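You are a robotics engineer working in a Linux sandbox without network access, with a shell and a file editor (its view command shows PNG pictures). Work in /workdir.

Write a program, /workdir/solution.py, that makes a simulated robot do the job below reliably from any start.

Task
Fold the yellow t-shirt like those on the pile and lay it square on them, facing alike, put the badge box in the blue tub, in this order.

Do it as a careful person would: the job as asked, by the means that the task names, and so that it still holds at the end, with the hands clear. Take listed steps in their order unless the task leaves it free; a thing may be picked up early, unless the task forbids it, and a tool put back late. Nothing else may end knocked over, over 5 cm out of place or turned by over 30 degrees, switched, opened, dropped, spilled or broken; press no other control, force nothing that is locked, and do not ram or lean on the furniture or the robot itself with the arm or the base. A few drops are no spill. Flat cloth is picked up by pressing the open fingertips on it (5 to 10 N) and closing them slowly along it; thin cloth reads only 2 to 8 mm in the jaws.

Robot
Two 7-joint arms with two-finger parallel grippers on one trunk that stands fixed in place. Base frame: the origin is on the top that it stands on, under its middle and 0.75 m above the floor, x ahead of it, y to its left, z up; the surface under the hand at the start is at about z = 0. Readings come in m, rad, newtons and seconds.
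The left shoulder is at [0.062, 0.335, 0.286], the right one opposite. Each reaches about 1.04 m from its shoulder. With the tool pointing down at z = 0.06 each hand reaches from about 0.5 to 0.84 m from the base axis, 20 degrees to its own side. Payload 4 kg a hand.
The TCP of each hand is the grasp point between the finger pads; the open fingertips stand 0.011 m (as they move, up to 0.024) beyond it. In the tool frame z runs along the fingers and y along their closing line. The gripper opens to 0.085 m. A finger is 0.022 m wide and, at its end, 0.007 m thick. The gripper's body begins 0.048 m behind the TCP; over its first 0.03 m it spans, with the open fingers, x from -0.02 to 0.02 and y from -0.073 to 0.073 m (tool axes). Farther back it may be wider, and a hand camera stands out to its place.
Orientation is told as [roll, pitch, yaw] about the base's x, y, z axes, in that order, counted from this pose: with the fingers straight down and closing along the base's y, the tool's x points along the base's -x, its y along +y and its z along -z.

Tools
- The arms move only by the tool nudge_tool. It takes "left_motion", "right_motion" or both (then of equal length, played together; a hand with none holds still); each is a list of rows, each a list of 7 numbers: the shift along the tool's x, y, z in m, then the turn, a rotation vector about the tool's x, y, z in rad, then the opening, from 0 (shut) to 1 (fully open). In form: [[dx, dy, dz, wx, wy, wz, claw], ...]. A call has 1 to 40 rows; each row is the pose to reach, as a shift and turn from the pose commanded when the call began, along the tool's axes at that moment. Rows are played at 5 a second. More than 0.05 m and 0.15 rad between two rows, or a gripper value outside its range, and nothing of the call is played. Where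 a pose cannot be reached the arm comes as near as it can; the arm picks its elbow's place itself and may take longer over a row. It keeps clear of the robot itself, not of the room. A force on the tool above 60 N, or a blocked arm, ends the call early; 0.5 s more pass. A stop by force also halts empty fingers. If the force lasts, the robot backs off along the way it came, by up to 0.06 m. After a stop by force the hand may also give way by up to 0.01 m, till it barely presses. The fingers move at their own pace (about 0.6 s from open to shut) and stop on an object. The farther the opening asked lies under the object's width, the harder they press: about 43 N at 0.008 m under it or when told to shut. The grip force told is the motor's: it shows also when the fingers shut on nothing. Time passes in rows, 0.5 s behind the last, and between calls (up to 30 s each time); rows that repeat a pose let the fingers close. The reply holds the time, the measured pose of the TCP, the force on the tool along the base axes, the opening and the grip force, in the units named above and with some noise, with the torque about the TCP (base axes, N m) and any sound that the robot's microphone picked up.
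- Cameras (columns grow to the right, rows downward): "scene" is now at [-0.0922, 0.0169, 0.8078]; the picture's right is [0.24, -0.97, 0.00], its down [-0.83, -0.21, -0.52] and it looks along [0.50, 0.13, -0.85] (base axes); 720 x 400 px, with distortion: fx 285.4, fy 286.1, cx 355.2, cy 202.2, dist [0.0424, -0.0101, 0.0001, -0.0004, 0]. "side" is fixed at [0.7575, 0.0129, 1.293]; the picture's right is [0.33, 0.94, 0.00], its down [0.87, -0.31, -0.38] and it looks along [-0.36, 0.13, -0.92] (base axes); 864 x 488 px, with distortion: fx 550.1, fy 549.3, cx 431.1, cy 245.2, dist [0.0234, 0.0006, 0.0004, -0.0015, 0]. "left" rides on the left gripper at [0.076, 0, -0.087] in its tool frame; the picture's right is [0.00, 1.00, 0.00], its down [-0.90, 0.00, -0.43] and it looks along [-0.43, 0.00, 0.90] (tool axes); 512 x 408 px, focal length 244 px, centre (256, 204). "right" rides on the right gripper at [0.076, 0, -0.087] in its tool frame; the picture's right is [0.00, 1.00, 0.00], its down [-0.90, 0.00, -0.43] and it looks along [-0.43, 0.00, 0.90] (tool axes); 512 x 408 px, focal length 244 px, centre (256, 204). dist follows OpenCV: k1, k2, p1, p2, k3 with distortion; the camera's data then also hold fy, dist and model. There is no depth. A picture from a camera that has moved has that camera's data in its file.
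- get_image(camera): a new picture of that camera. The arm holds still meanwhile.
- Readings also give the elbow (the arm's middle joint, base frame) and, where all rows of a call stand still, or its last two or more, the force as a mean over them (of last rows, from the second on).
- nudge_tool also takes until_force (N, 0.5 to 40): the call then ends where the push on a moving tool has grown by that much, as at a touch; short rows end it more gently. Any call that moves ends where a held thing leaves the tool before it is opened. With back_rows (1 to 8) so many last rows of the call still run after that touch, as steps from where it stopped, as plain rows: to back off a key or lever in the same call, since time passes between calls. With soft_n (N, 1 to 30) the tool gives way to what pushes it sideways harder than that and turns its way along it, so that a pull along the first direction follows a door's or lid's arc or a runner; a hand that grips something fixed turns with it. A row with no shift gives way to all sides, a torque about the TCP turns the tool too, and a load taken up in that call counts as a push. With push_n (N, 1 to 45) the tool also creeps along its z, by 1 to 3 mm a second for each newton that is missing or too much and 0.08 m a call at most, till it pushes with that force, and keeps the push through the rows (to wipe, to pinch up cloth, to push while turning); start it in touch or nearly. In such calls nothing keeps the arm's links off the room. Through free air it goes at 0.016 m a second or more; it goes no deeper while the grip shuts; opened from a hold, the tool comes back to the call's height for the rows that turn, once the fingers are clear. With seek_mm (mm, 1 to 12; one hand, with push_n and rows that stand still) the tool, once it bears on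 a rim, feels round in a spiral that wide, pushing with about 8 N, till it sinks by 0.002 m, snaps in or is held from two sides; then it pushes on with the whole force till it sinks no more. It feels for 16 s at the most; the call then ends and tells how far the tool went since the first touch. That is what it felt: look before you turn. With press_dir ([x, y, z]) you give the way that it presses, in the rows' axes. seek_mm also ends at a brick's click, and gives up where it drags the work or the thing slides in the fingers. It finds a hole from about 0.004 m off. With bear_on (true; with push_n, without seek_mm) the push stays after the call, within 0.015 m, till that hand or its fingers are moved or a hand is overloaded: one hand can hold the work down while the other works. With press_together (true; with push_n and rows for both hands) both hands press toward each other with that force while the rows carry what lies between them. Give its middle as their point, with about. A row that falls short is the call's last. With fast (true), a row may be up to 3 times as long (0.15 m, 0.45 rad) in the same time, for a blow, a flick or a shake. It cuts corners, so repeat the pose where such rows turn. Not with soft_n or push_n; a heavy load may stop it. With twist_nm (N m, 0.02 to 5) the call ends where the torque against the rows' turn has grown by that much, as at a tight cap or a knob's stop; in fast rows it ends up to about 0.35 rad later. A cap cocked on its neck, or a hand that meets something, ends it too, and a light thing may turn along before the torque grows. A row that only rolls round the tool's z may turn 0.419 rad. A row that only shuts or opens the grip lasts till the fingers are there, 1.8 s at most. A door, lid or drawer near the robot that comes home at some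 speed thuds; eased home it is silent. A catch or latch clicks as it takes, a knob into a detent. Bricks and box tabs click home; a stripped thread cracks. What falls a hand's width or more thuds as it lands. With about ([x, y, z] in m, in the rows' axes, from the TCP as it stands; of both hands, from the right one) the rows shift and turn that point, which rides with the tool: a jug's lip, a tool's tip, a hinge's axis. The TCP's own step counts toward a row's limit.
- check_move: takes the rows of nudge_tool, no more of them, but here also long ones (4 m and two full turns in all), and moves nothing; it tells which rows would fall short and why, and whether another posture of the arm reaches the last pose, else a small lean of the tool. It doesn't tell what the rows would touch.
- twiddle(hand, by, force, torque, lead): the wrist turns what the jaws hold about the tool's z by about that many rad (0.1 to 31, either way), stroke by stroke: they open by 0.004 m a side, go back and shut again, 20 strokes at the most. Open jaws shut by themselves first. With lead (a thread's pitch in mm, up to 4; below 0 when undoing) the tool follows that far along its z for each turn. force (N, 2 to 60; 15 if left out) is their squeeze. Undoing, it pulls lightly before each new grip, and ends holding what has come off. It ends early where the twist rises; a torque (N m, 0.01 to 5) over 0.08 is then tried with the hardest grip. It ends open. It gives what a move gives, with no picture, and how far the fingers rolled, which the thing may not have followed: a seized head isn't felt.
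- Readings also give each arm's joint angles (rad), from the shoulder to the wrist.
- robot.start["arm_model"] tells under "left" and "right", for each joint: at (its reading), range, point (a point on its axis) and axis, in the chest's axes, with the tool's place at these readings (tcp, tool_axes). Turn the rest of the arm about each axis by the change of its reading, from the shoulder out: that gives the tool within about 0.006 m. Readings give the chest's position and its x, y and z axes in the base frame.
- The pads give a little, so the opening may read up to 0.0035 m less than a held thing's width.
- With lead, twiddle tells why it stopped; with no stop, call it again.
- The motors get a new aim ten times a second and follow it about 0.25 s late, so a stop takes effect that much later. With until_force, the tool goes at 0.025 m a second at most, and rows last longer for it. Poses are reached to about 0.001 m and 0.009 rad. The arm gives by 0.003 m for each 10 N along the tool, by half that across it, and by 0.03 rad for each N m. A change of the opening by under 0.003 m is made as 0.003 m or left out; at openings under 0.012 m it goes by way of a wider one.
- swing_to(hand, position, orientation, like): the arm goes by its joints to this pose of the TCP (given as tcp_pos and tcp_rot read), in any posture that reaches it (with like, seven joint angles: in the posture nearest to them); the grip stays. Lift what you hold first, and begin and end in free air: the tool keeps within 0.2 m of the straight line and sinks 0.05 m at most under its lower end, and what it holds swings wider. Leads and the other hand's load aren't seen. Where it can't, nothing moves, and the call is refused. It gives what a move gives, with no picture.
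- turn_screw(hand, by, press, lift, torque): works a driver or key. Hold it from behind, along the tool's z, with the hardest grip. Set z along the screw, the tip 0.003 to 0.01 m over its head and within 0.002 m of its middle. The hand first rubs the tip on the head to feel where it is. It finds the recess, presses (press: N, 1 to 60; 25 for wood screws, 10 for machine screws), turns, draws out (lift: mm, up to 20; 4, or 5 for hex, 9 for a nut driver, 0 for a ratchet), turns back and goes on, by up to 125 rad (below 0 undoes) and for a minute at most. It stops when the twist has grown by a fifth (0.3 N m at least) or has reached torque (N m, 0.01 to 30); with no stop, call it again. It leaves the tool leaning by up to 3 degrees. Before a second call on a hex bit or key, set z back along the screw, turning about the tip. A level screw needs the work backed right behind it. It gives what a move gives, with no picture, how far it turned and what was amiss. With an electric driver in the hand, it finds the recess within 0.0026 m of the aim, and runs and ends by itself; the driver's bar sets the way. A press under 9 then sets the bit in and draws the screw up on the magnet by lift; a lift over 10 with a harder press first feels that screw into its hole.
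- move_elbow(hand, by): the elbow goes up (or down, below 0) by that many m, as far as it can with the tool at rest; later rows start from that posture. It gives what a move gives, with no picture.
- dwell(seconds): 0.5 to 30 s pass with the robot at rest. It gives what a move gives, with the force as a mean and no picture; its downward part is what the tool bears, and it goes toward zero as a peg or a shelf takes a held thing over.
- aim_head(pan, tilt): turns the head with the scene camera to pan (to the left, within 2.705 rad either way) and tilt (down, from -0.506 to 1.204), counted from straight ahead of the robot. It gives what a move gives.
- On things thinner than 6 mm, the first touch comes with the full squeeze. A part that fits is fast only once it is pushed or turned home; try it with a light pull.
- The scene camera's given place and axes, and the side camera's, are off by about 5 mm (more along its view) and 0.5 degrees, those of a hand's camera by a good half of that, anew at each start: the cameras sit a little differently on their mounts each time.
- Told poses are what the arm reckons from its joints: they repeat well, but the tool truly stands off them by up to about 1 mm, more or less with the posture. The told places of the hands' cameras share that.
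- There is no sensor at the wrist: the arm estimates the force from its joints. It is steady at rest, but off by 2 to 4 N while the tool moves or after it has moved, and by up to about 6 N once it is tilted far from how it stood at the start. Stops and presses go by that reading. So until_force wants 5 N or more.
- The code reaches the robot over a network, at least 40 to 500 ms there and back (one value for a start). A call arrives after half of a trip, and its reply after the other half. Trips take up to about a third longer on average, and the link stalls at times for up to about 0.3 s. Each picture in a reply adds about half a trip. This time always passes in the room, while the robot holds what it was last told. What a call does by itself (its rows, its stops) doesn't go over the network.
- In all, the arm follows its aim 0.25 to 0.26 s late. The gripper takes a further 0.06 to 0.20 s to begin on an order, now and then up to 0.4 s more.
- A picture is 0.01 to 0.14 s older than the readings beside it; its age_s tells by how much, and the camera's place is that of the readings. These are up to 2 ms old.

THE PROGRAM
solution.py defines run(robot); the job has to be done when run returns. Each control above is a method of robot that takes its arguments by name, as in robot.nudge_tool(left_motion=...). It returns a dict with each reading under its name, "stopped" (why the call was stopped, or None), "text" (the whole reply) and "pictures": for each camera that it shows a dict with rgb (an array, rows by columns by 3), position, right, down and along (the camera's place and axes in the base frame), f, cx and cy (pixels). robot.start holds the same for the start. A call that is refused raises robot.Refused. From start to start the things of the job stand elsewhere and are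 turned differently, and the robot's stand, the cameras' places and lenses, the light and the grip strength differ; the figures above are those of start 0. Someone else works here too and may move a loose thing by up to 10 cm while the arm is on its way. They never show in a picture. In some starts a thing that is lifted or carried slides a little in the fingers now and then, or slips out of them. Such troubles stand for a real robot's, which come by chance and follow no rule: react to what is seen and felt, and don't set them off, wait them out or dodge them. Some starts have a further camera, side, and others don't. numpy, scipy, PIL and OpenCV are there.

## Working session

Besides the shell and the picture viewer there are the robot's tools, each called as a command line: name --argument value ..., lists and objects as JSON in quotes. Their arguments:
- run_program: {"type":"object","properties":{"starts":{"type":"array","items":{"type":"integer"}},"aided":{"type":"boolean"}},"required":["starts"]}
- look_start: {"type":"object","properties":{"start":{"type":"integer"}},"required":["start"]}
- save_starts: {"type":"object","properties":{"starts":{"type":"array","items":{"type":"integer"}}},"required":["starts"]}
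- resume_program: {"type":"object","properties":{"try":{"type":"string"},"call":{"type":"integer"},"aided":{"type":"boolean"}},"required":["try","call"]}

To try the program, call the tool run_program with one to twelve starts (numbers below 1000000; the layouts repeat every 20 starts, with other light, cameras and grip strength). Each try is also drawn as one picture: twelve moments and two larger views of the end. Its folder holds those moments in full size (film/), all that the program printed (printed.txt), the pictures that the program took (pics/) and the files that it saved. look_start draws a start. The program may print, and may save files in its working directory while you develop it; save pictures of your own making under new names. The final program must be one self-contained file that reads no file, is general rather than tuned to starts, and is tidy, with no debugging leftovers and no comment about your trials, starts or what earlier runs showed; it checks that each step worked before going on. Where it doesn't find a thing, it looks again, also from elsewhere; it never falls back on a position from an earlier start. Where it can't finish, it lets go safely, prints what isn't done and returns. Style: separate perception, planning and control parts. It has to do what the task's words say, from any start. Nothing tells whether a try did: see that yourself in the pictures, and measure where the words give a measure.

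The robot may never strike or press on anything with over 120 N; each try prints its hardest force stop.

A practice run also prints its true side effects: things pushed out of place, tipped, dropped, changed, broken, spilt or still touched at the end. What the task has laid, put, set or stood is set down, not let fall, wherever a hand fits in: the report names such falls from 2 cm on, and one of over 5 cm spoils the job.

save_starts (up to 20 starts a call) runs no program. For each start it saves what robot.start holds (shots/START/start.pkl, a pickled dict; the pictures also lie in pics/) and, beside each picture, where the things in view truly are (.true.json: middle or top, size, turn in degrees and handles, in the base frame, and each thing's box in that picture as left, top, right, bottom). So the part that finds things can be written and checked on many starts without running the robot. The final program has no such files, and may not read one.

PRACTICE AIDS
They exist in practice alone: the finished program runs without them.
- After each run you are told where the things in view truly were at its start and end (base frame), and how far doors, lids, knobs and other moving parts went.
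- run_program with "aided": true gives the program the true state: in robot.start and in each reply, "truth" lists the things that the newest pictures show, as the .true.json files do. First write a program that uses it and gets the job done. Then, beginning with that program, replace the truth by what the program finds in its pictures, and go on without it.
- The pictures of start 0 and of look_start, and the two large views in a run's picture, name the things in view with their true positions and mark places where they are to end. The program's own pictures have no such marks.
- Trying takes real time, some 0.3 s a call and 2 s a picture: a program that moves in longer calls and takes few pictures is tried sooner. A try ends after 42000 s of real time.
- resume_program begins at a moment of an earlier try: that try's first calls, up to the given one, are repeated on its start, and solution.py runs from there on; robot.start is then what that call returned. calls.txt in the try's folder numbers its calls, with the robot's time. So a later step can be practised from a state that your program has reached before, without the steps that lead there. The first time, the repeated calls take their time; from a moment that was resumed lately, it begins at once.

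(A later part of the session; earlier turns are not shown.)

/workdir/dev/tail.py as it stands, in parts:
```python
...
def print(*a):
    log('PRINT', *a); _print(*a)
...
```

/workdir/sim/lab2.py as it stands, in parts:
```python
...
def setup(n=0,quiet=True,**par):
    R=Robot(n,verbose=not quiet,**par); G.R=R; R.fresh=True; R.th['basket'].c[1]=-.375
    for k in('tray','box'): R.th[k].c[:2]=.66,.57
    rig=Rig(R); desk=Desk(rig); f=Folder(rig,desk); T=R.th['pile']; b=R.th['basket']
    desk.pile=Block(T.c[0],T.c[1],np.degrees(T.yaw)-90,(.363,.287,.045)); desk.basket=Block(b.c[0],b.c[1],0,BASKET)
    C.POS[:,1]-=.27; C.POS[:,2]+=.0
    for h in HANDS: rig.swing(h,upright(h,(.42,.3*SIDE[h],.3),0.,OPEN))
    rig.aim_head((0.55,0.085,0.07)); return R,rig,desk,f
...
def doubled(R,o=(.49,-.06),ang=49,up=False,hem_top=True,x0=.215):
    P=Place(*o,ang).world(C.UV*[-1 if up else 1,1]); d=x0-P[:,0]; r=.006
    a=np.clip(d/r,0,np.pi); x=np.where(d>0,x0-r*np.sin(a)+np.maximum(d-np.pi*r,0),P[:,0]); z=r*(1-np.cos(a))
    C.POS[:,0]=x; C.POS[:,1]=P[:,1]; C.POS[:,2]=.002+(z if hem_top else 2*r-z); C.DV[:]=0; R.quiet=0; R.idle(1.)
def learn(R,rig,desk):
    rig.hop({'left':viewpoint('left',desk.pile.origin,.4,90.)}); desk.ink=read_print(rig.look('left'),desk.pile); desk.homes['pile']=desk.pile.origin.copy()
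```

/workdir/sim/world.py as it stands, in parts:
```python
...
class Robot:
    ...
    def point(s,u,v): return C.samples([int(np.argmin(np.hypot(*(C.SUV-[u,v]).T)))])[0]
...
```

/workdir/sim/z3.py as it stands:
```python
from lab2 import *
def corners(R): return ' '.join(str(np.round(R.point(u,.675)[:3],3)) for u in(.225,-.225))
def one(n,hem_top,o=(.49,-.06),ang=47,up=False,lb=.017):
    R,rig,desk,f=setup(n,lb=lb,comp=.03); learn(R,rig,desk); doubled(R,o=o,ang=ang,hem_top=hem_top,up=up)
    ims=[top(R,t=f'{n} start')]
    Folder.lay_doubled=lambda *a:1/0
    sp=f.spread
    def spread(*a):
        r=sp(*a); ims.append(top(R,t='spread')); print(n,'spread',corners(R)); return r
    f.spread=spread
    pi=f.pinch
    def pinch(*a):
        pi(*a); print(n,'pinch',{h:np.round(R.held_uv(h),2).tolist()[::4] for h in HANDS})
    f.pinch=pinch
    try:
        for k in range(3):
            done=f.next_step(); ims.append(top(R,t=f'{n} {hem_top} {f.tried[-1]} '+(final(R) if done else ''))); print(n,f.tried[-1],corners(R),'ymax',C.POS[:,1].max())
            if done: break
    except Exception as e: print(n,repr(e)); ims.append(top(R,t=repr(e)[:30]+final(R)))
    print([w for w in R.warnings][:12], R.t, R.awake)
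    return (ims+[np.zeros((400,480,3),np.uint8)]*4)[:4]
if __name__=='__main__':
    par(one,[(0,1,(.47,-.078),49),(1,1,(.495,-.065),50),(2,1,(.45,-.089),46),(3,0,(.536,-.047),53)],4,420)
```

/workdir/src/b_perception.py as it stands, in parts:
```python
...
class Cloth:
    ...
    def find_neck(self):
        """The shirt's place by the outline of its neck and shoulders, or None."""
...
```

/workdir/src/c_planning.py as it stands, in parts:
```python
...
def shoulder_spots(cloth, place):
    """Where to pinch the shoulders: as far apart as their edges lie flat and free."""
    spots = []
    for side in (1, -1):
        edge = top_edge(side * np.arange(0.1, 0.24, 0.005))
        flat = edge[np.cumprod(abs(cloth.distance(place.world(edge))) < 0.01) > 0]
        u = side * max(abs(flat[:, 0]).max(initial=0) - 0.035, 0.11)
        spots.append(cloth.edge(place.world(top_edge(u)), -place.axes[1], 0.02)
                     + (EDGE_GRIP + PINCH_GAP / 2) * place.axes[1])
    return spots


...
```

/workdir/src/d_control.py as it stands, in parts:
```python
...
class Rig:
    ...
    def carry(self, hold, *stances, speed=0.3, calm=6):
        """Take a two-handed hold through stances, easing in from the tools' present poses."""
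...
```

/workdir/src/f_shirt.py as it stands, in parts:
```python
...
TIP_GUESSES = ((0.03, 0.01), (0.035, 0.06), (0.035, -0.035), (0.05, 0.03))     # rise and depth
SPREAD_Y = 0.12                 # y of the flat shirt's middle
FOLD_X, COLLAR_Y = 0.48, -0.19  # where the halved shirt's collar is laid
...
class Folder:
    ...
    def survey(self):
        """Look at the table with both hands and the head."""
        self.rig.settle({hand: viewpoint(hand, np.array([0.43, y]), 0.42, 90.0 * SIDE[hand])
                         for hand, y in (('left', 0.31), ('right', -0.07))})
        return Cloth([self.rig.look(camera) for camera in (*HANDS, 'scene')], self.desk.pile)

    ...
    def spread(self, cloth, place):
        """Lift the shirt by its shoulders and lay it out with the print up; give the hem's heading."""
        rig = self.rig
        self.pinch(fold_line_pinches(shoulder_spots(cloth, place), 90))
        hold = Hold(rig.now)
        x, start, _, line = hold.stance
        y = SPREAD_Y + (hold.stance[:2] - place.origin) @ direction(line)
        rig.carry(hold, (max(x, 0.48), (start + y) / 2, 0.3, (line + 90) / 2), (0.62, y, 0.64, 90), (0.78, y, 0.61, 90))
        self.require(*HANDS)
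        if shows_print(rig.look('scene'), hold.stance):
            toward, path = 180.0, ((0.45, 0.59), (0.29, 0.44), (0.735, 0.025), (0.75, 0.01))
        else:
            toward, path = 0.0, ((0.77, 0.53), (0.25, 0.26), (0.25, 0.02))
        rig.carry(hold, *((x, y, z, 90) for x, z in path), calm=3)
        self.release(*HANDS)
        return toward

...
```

View /workdir/sim/v.png

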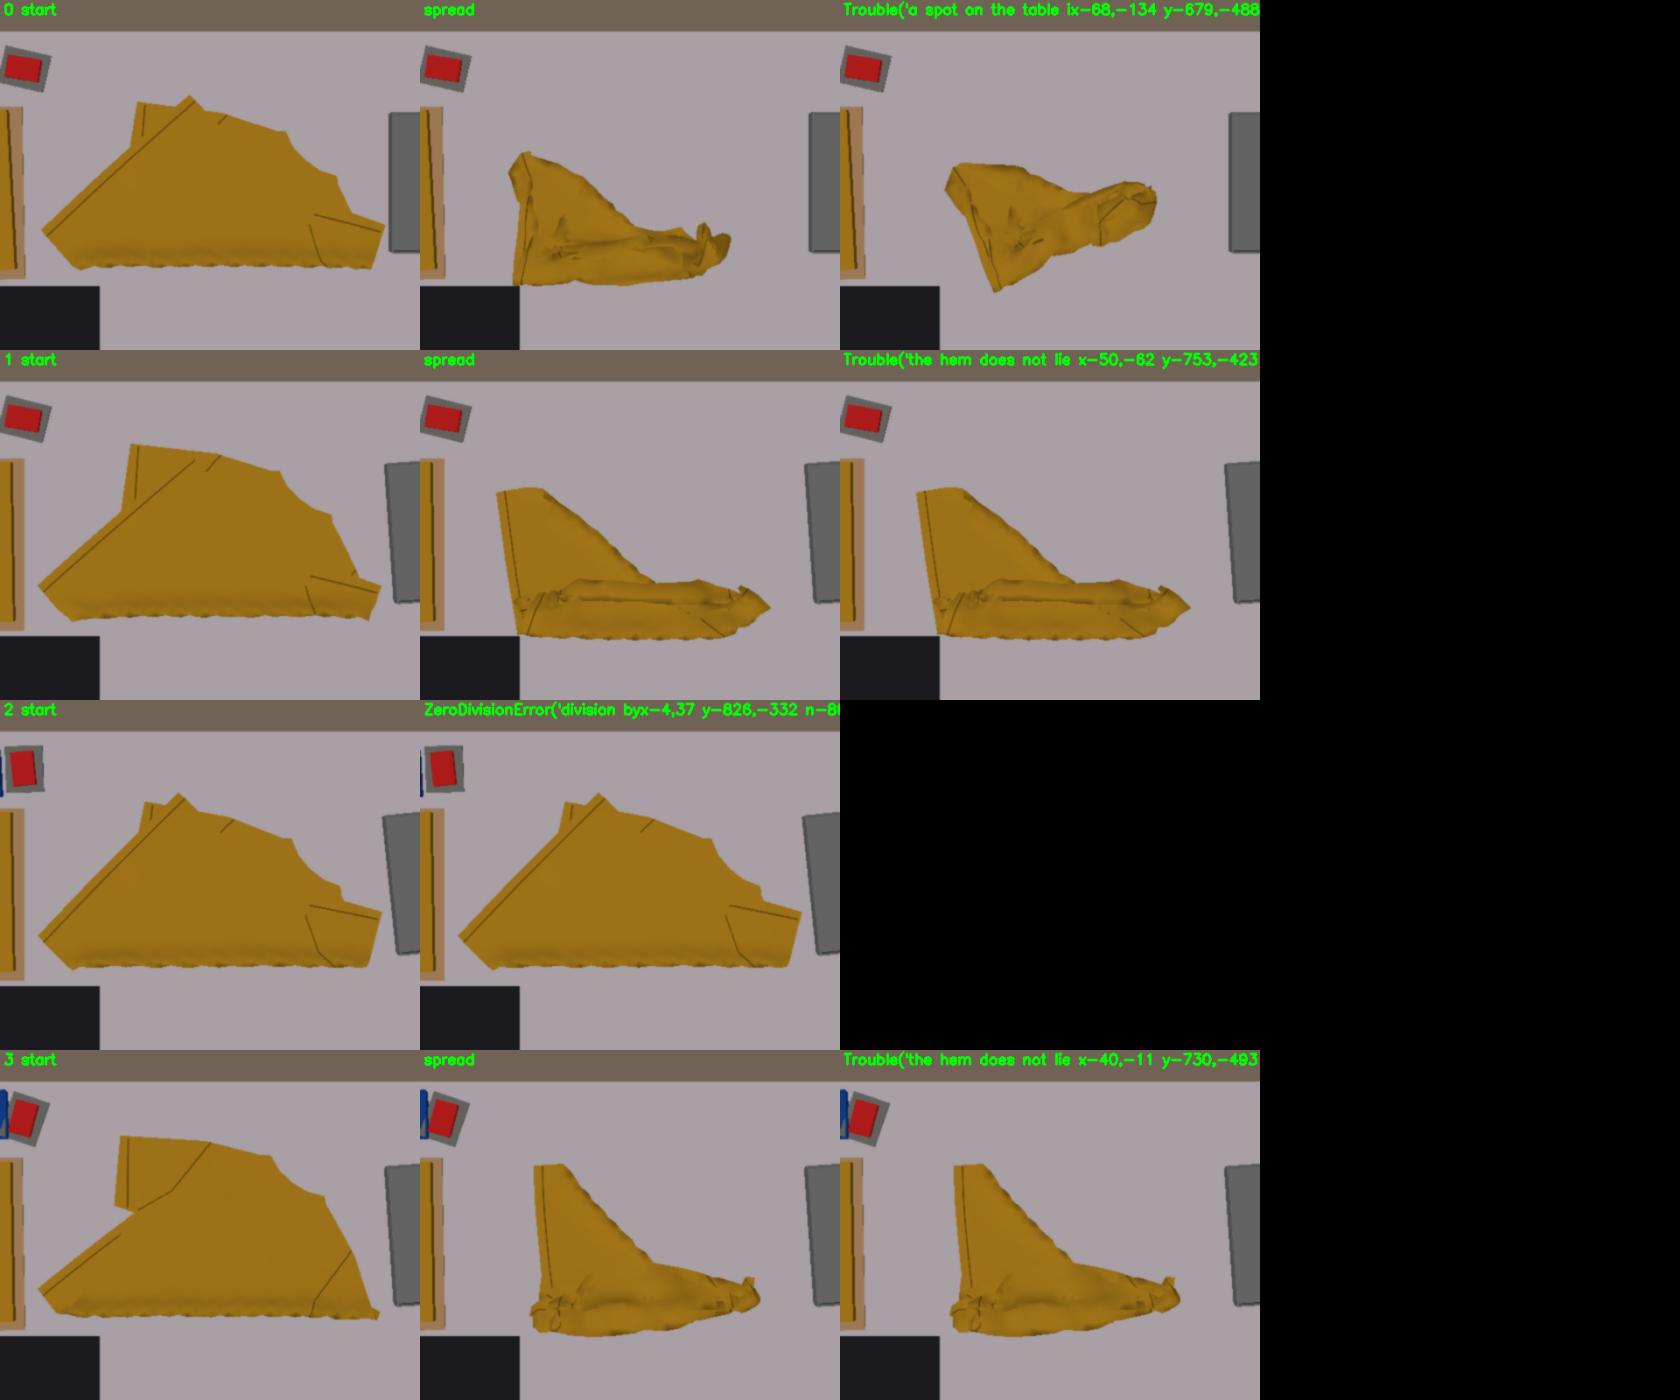

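```bash
cd /workdir; sed -i "s/np.arange(0.1, 0.24, 0.005)/np.arange(0.1, 0.22, 0.005)/" src/c_planning.py; sed -i "s/d=x0-P\[:,0\]; r=.006/x0+=.012; d=x0-P[:,0]; r=.013/" sim/lab2.py; cd sim; time python z3.py
```

```text
0 pinch {'left': [[-0.21, 0.56], [0.18, 0.07], [0.17, 0.09]], 'right': [[-0.32, 0.26], [-0.28, 0.25], [-0.3, 0.27], [-0.14, 0.06]]}
0 spread [0.505 0.389 0.001] [0.255 0.356 0.015]
0 Trouble('the shirt is not in the fingers')
[] 48.80000000000223 20.939999999999642
2 ZeroDivisionError('division by zero')
[] 21.959999999999816 4.2399999999999975
1 pinch {'left': [[-0.23, 0.59], [0.17, 0.07], [0.19, 0.09]], 'right': [[-0.19, 0.06], [-0.19, 0.11], [-0.31, 0.25], [-0.17, 0.1]]}
1 spread [0.54  0.307 0.027] [0.184 0.323 0.032]
1 Trouble('the hem does not lie flat')
[] 43.84000000000145 15.679999999999755
3 pinch {'left': [[0.17, 0.11], [0.17, 0.09]], 'right': [[-0.19, 0.06], [-0.19, 0.08]]}
3 spread [ 0.755  0.33  -0.075] [ 0.749 -0.112 -0.055]
3 pinch {'left': [[0.23, 0.24], [0.23, 0.3], [0.23, 0.28], [0.29, 0.26]], 'right': [[-0.31, 0.27], [-0.24, 0.31], [-0.25, 0.28]]}
3 spread [ 0.307 -0.186  0.001] [ 0.744 -0.124 -0.002] ymax 0.19901852
3 ZeroDivisionError('division by zero')
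['!! [23] t=58.2 self 9 24 0.017'] 76.48000000000332 28.95999999999947
real	0m16.476s
user	0m25.742s
sys	0m0.168s
```

View /workdir/sim/v.png

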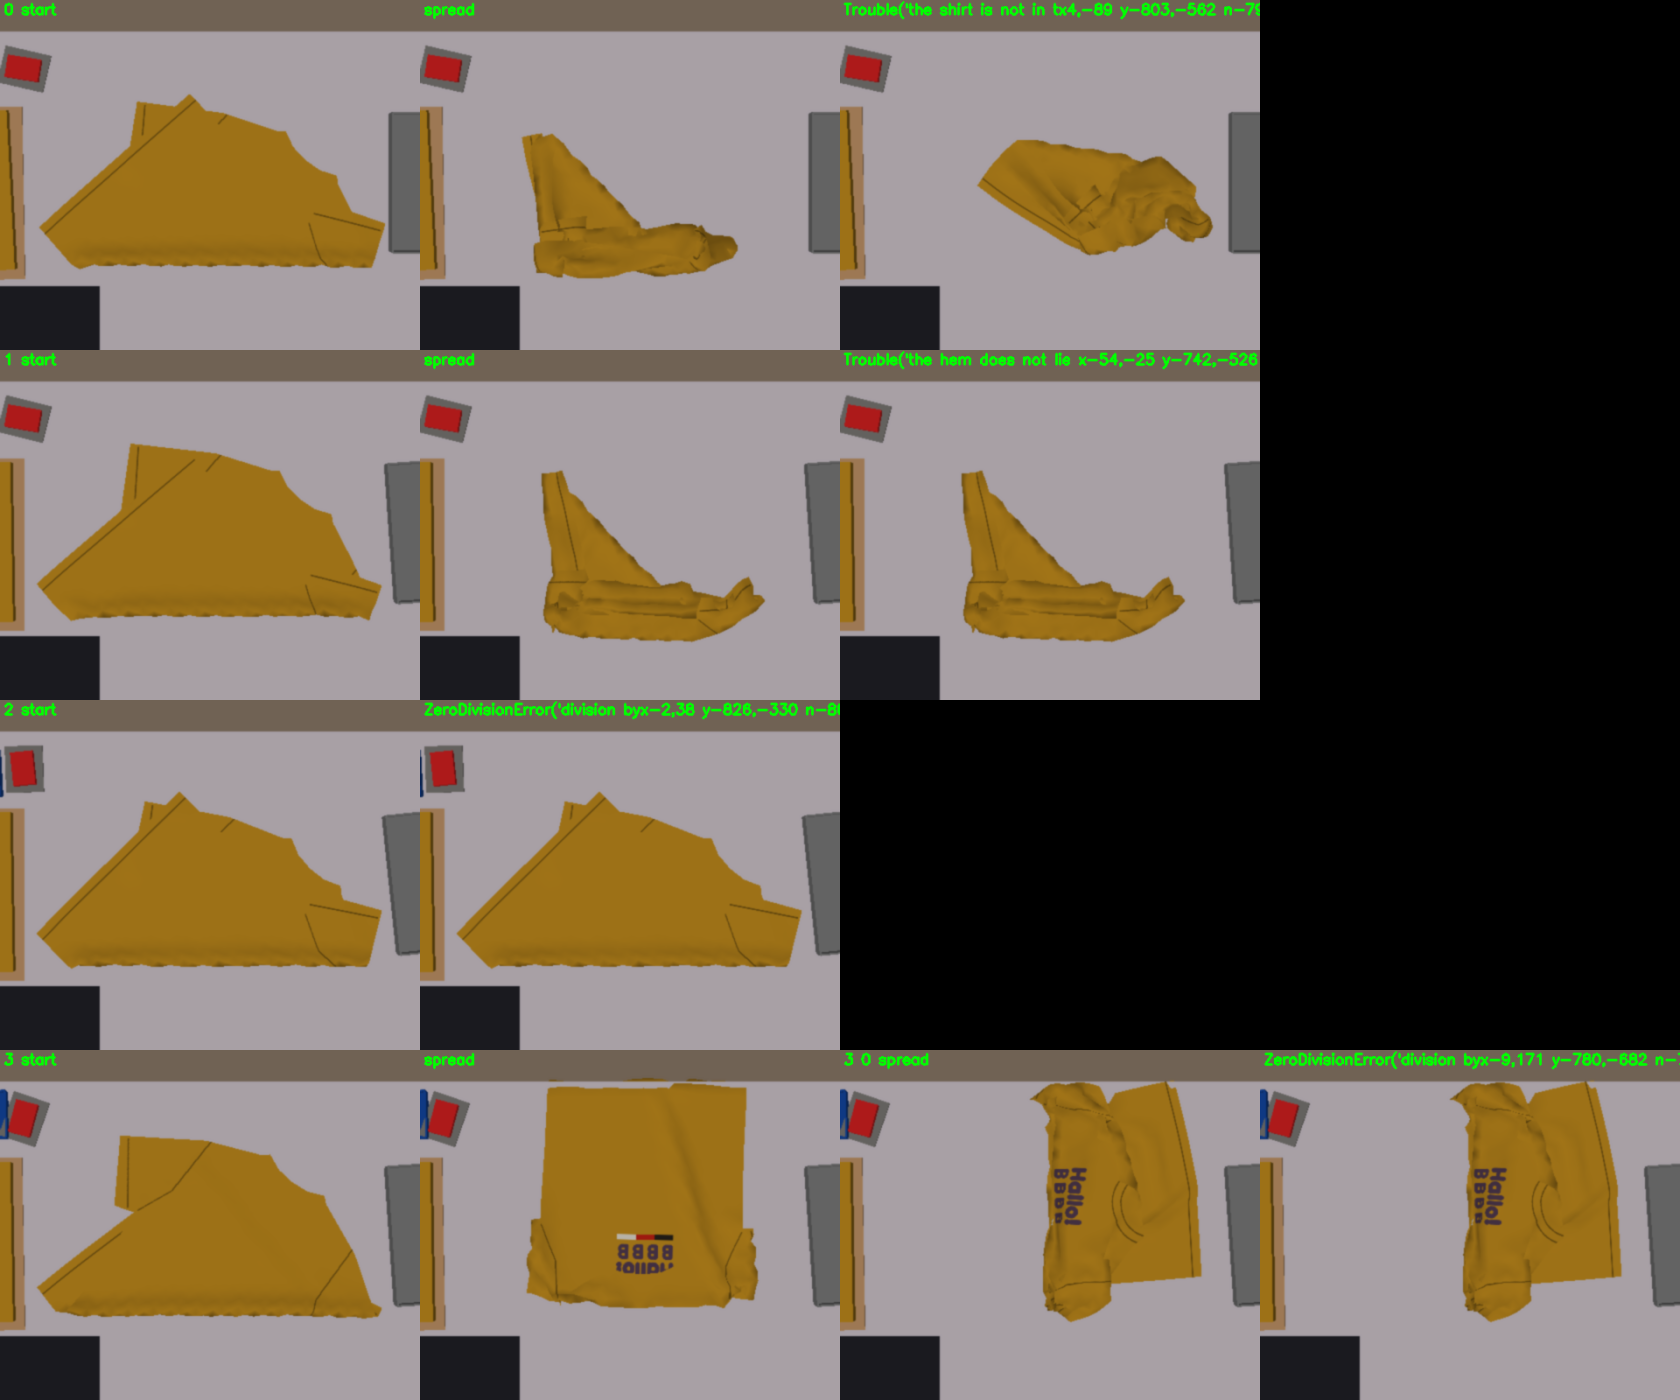

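```bash
cd /workdir; sed -i "s/x0+=.012; d=x0-P\[:,0\]; r=.013/x0-=.008; d=x0-P[:,0]; r=.009/" sim/lab2.py; cd sim; cat > z4.py <<'E'
from lab2 import *
R,rig,desk,f=setup(3,lb=.017,comp=.03); learn(R,rig,desk); doubled(R,o=(.536,-.047),ang=53,hem_top=0)
c=f.survey(); tk=R.tick; L=[]
def tick():
    tk()
    if round(R.t/.02)%10==0 and len(R.h['left'].att): print(round(R.t,1),R.h['left'].p,R.point(0,.675),R.point(0,.4))
R.tick=tick
f.spread(c,c.find_neck())
E
python z4.py | tail -32
```

```text
32.0 [0.635 0.293 0.607] [0.622 0.099 0.024] [0.617 0.106 0.298]
32.2 [0.664 0.297 0.621] [0.678 0.104 0.037] [0.676 0.108 0.312]
32.4 [0.693 0.299 0.628] [0.728 0.106 0.046] [0.709 0.111 0.319]
32.6 [0.719 0.3   0.627] [0.746 0.109 0.045] [0.734 0.112 0.319]
32.8 [0.742 0.3   0.623] [0.757 0.11  0.042] [0.758 0.112 0.316]
33.0 [0.756 0.3   0.62 ] [0.779 0.11  0.039] [0.774 0.112 0.313]
33.2 [0.761 0.3   0.619] [0.8   0.109 0.038] [0.786 0.112 0.312]
33.4 [0.761 0.3   0.619] [0.807 0.109 0.039] [0.788 0.112 0.312]
33.6 [0.761 0.3   0.619] [0.793 0.109 0.038] [0.782 0.113 0.312]
33.8 [0.761 0.3   0.619] [0.774 0.11  0.038] [0.773 0.113 0.312]
34.0 [0.761 0.3   0.619] [0.765 0.11  0.037] [0.77  0.113 0.312]
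34.2 [0.76  0.3   0.608] [0.771 0.11  0.027] [0.774 0.112 0.301]
34.4 [0.752 0.3   0.584] [0.786 0.109 0.002] [0.776 0.112 0.276]
34.6 [0.732 0.3   0.551] [ 0.791  0.106 -0.031] [0.763 0.111 0.242]
34.8 [0.697 0.299 0.519] [ 0.761  0.105 -0.063] [0.729 0.11  0.21 ]
35.0 [0.653 0.299 0.493] [ 0.749  0.102 -0.071] [0.673 0.11  0.184]
35.2 [0.606 0.299 0.469] [ 0.753  0.102 -0.071] [0.64  0.109 0.162]
35.4 [0.558 0.299 0.444] [ 0.748  0.102 -0.072] [0.616 0.108 0.143]
35.6 [0.51  0.299 0.418] [ 0.751  0.102 -0.071] [0.594 0.108 0.129]
35.8 [0.459 0.299 0.393] [ 0.748  0.102 -0.071] [0.583 0.108 0.12 ]
36.0 [0.409 0.299 0.366] [ 0.751  0.102 -0.071] [0.579 0.109 0.121]
36.2 [0.359 0.299 0.34 ] [ 0.75   0.102 -0.07 ] [0.573 0.11  0.125]
36.4 [0.312 0.299 0.312] [ 0.757  0.104 -0.066] [0.557 0.11  0.117]
36.6 [0.276 0.299 0.278] [ 0.759  0.104 -0.066] [0.544 0.111 0.102]
36.8 [0.256 0.299 0.233] [ 0.75   0.103 -0.067] [0.536 0.111 0.083]
37.0 [0.252 0.298 0.18 ] [ 0.754  0.104 -0.067] [0.531 0.11  0.06 ]
37.2 [0.255 0.298 0.123] [ 0.753  0.104 -0.067] [0.529 0.108 0.033]
37.4 [0.257 0.297 0.078] [ 0.754  0.104 -0.067] [0.528 0.107 0.01 ]
37.6 [0.257 0.297 0.051] [ 0.755  0.104 -0.067] [0.529 0.107 0.002]
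37.8 [0.258 0.297 0.043] [ 0.754  0.104 -0.067] [0.529 0.107 0.001]
38.0 [0.258 0.297 0.043] [ 0.754  0.104 -0.067] [0.529 0.107 0.002]
38.2 [0.258 0.297 0.043] [ 0.754  0.104 -0.067] [0.529 0.107 0.002]
```

```bash
cd /workdir; python - <<'E'
def sub(f,a,b,n=1):
    s=open(f).read(); assert s.count(a)>=1,(f,a); open(f,'w').write(s.replace(a,b,n))
F='src/f_shirt.py'
sub(F,"(0.62, y, 0.64, 90), (0.78, y, 0.61, 90))","(0.6, y, 0.64, 90), (0.715, y, 0.62, 90))")
sub(F,"((0.77, 0.53), (0.25, 0.26), (0.25, 0.02))","((0.69, 0.57), (0.25, 0.28), (0.25, 0.02))")
E
cd sim; sed -i "s/(3,0,(.536,-.047),53)\]/(3,0,(.536,-.047),53),(4,0,(.52,-.047),53,True),(5,1,(.49,-.06),50,True)]/" z3.py; time python z3.py
```

```text
0 pinch {'left': [[-0.23, 0.58], [0.17, 0.06], [0.19, 0.09]], 'right': [[-0.33, 0.24], [-0.28, 0.23], [-0.32, 0.24], [-0.16, 0.09]]}
0 spread [0.46  0.451 0.001] [0.223 0.307 0.041]
0 Trouble('the hem does not lie flat')
[] 43.44000000000139 18.459999999999695
2 pinch {'left': [[-0.23, 0.54], [0.2, 0.07], [0.19, 0.1]], 'right': [[-0.12, 0.04], [-0.12, 0.09], [-0.3, 0.26], [-0.1, 0.05]]}
2 spread [0.455 0.292 0.002] [0.23  0.336 0.009]
2 Trouble('the hem does not lie flat')
[] 43.44000000000139 18.059999999999704
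4 pinch {'left': [[-0.18, 0.12], [-0.17, 0.07], [-0.16, 0.08]], 'right': [[0.18, 0.07], [0.18, 0.08]]}
4 spread [0.737 0.312 0.011] [0.305 0.418 0.001]
4 Trouble('the hem does not lie flat')
[] 47.02000000000195 15.979999999999748
1 pinch {'left': [[0.17, 0.12], [0.17, 0.09]], 'right': [[-0.19, 0.06], [-0.17, 0.12]]}
1 spread [ 0.743  0.27  -0.008] [ 0.531 -0.057  0.001]
1 Trouble('the hem does not lie flat')
[] 43.44000000000139 15.079999999999767
3 pinch {'left': [[0.18, 0.11], [0.17, 0.09]], 'right': [[-0.19, 0.07], [-0.19, 0.08]]}
3 spread [0.665 0.316 0.001] [ 0.643 -0.133  0.001]
3 pinch {'left': [[0.21, 0.33], [0.23, 0.38]], 'right': [[-0.23, 0.33], [-0.22, 0.36]]}
3 spread [ 0.254 -0.099  0.001] [ 0.704 -0.107  0.001] ymax 0.18621725
3 ZeroDivisionError('division by zero')
[] 66.70000000000407 28.679999999999477
5 pinch {'left': [[-0.19, 0.11], [-0.19, 0.08]], 'right': [[0.17, 0.07], [0.19, 0.12], [0.17, 0.1]]}
5 spread [ 0.423 -0.084  0.003] [0.443 0.248 0.001]
5 Trouble('the hem does not lie flat')
[] 44.240000000001515 18.2199999999997
real	0m24.297s
user	0m43.767s
sys	0m0.250s
```

View /workdir/sim/v.png

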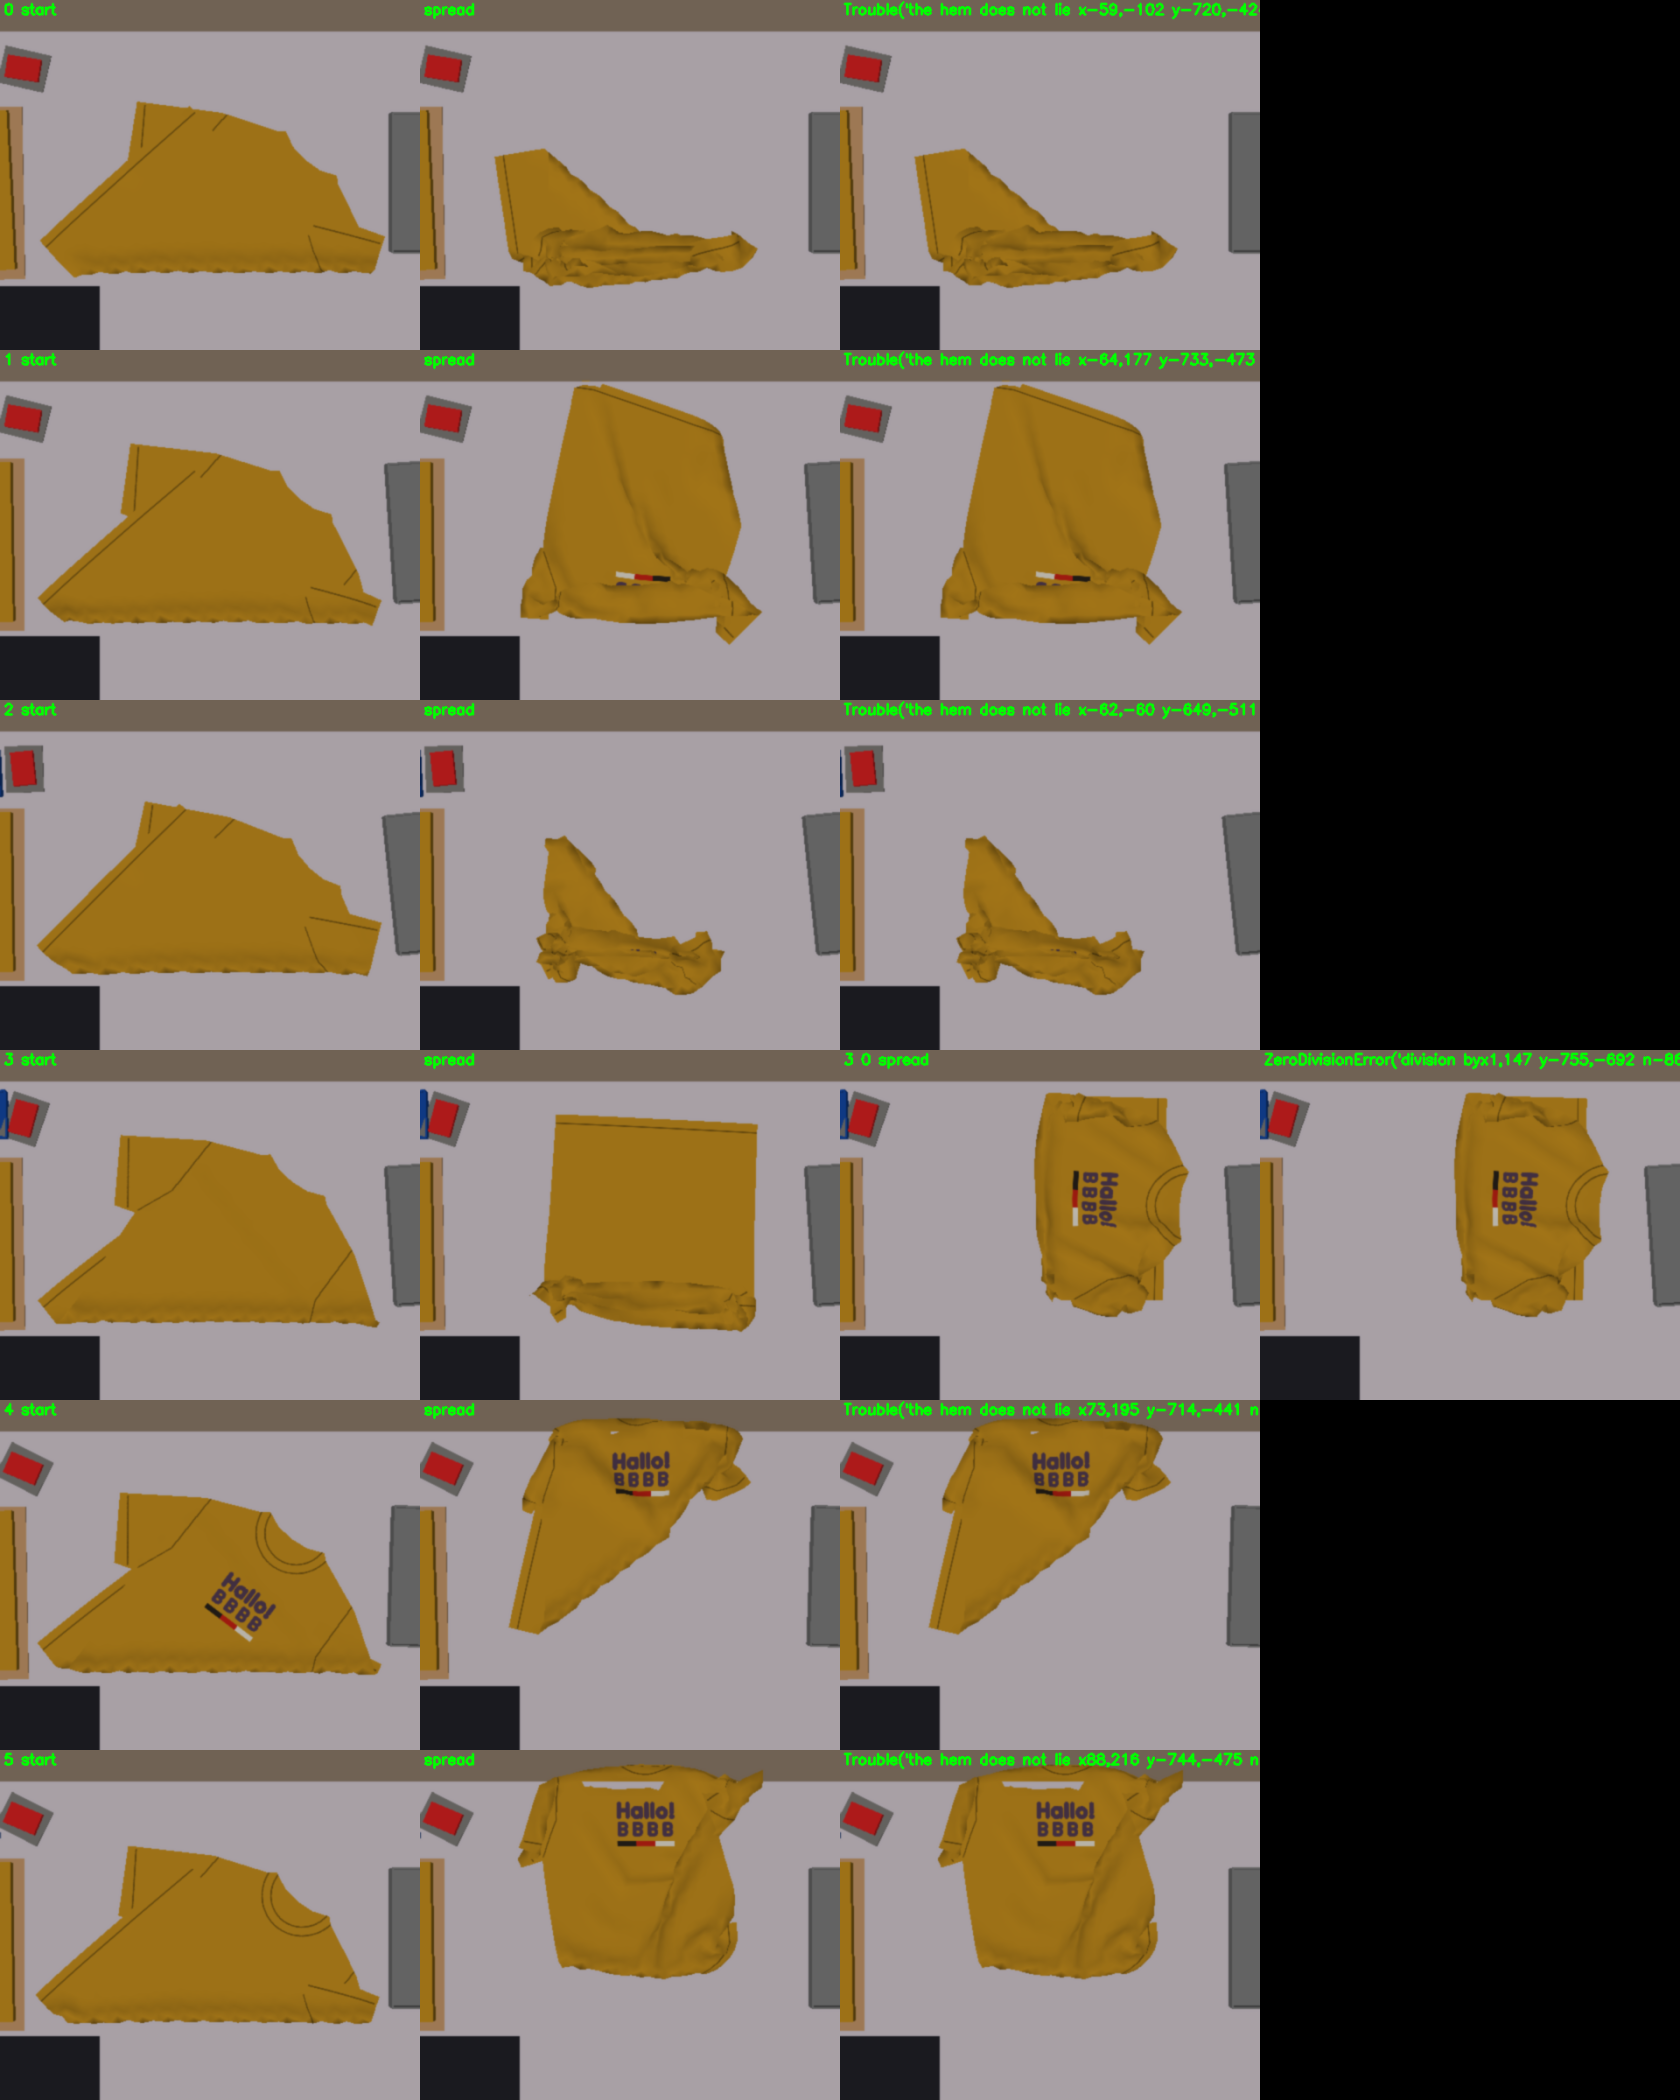

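```bash
cd /workdir; python - <<'E'
def sub(f,a,b,n=1):
    s=open(f).read(); assert s.count(a)>=1,(f,a); open(f,'w').write(s.replace(a,b,n))
F='src/f_shirt.py'
sub(F,"(0.6, y, 0.64, 90), (0.715, y, 0.62, 90))","(0.62, y, 0.64, 90), (0.78, y, 0.61, 90))")
sub(F,'''            toward, path = 180.0, ((0.45, 0.59), (0.29, 0.44), (0.735, 0.025), (0.75, 0.01))
''','''            rig.carry(hold, (0.24, y, 0.63, 90))
            toward, path = 180.0, ((0.26, 0.57), (0.74, 0.22), (0.74, 0.02))
''')
sub(F,"((0.69, 0.57), (0.25, 0.28), (0.25, 0.02))","((0.77, 0.51), (0.3, 0.08), (0.16, 0.06), (0.15, 0.015))")
sub(F,"SPREAD_Y = 0.12 ","SPREAD_Y = 0.045")
sub('src/c_planning.py',"np.arange(0.1, 0.22, 0.005)","np.arange(0.1, 0.23, 0.005)")
E
sed -i "s/x0-=.008; d=x0-P\[:,0\]; r=.009/x0-=.02; d=x0-P[:,0]; r=.009/" sim/lab2.py; cd sim;  time python z3.py
```

```text
0 pinch {'left': [[-0.23, 0.62], [0.2, 0.07], [0.2, 0.09]], 'right': [[-0.2, 0.07], [-0.2, 0.12], [-0.31, 0.25], [-0.18, 0.1]]}
0 spread [0.7   0.297 0.001] [0.365 0.321 0.001]
0 Trouble('the hem does not lie flat')
[] 43.84000000000145 18.879999999999686
2 pinch {'left': [[0.18, 0.12], [0.18, 0.09]], 'right': [[-0.14, 0.05], [-0.15, 0.1], [-0.31, 0.25], [-0.13, 0.07]]}
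2 spread [ 0.728  0.146 -0.335] [ 0.75  -0.126 -0.06 ]
2 Trouble('the hem does not lie flat')
[] 43.64000000000142 21.659999999999627
4 pinch {'left': [[-0.19, 0.12], [-0.2, 0.1]], 'right': [[0.19, 0.07], [0.19, 0.08]]}
4 spread [ 0.264 -0.19   0.001] [0.251 0.258 0.001]
4 pinch {'left': [[-0.23, 0.32], [-0.23, 0.34]], 'right': [[0.21, 0.33], [0.22, 0.35]]}
4 spread [ 0.249 -0.091  0.001] [ 0.697 -0.123  0.001] ymax 0.18045613
4 pinch {'left': [[0.16, 0.68], [0.17, 0.64], [0.17, 0.65], [0.19, 0.08]], 'right': [[-0.14, 0.68], [-0.14, 0.63], [-0.14, 0.64], [-0.12, 0.05]]}
4 spread [0.128 0.265 0.004] [ 0.214 -0.063  0.005]
4 Trouble('a spot on the table is out of reach')
[] 93.85999999999866 48.54000000000199
1 pinch {'left': [[0.18, 0.12], [0.18, 0.09]], 'right': [[-0.2, 0.07], [-0.2, 0.09]]}
1 spread [ 0.746  0.264 -0.088] [ 0.747 -0.172 -0.081]
1 pinch {'left': [[0.12, 0.06], [0.29, 0.18], [0.3, 0.17], [0.13, 0.07], [0.14, 0.07], [0.16, 0.08], [0.18, 0.09], [0.23, 0.13], [0.32, 0.17]], 'right': [[-0.31, 0.26], [-0.33, 0.2], [-0.31, 0.2]]}
1 spread [ 0.286 -0.023  0.001] [ 0.726 -0.065  0.001] ymax 0.19925478
1 ZeroDivisionError('division by zero')
[] 66.12000000000418 35.719999999999985
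3 pinch {'left': [[0.18, 0.06], [0.18, 0.09], [0.2, 0.11]], 'right': [[-0.2, 0.07], [-0.2, 0.1]]}
3 spread [ 0.746  0.204 -0.289] [ 0.758 -0.24  -0.243]
3 Trouble('the shirt is not in the fingers')
[] 47.40000000000201 20.279999999999657
5 pinch {'left': [[-0.2, 0.12], [-0.2, 0.1]], 'right': [[0.18, 0.07], [0.31, 0.27], [0.2, 0.1]]}
5 spread [ 0.349 -0.228  0.001] [0.264 0.214 0.001]
5 pinch {'left': [[-0.24, 0.32], [-0.23, 0.33]], 'right': [[0.21, 0.32], [0.22, 0.37], [0.22, 0.36]]}
5 spread [ 0.249 -0.072  0.004] [ 0.69  -0.123  0.001] ymax 0.18234481
5 pinch {'left': [[-0.18, 0.35], [-0.13, 0.4], [-0.17, 0.35], [-0.15, 0.35]], 'right': [[-0.21, 0.08], [-0.14, 0.64], [-0.2, 0.08], [-0.18, 0.09], [-0.16, 0.08]]}
5 lay on pile [0.317 0.372 0.046] [0.288 0.193 0.007] ymax 0.49042132
[] 106.03999999999624 53.30000000000273
real	0m38.930s
user	1m9.766s
sys	0m0.271s
```

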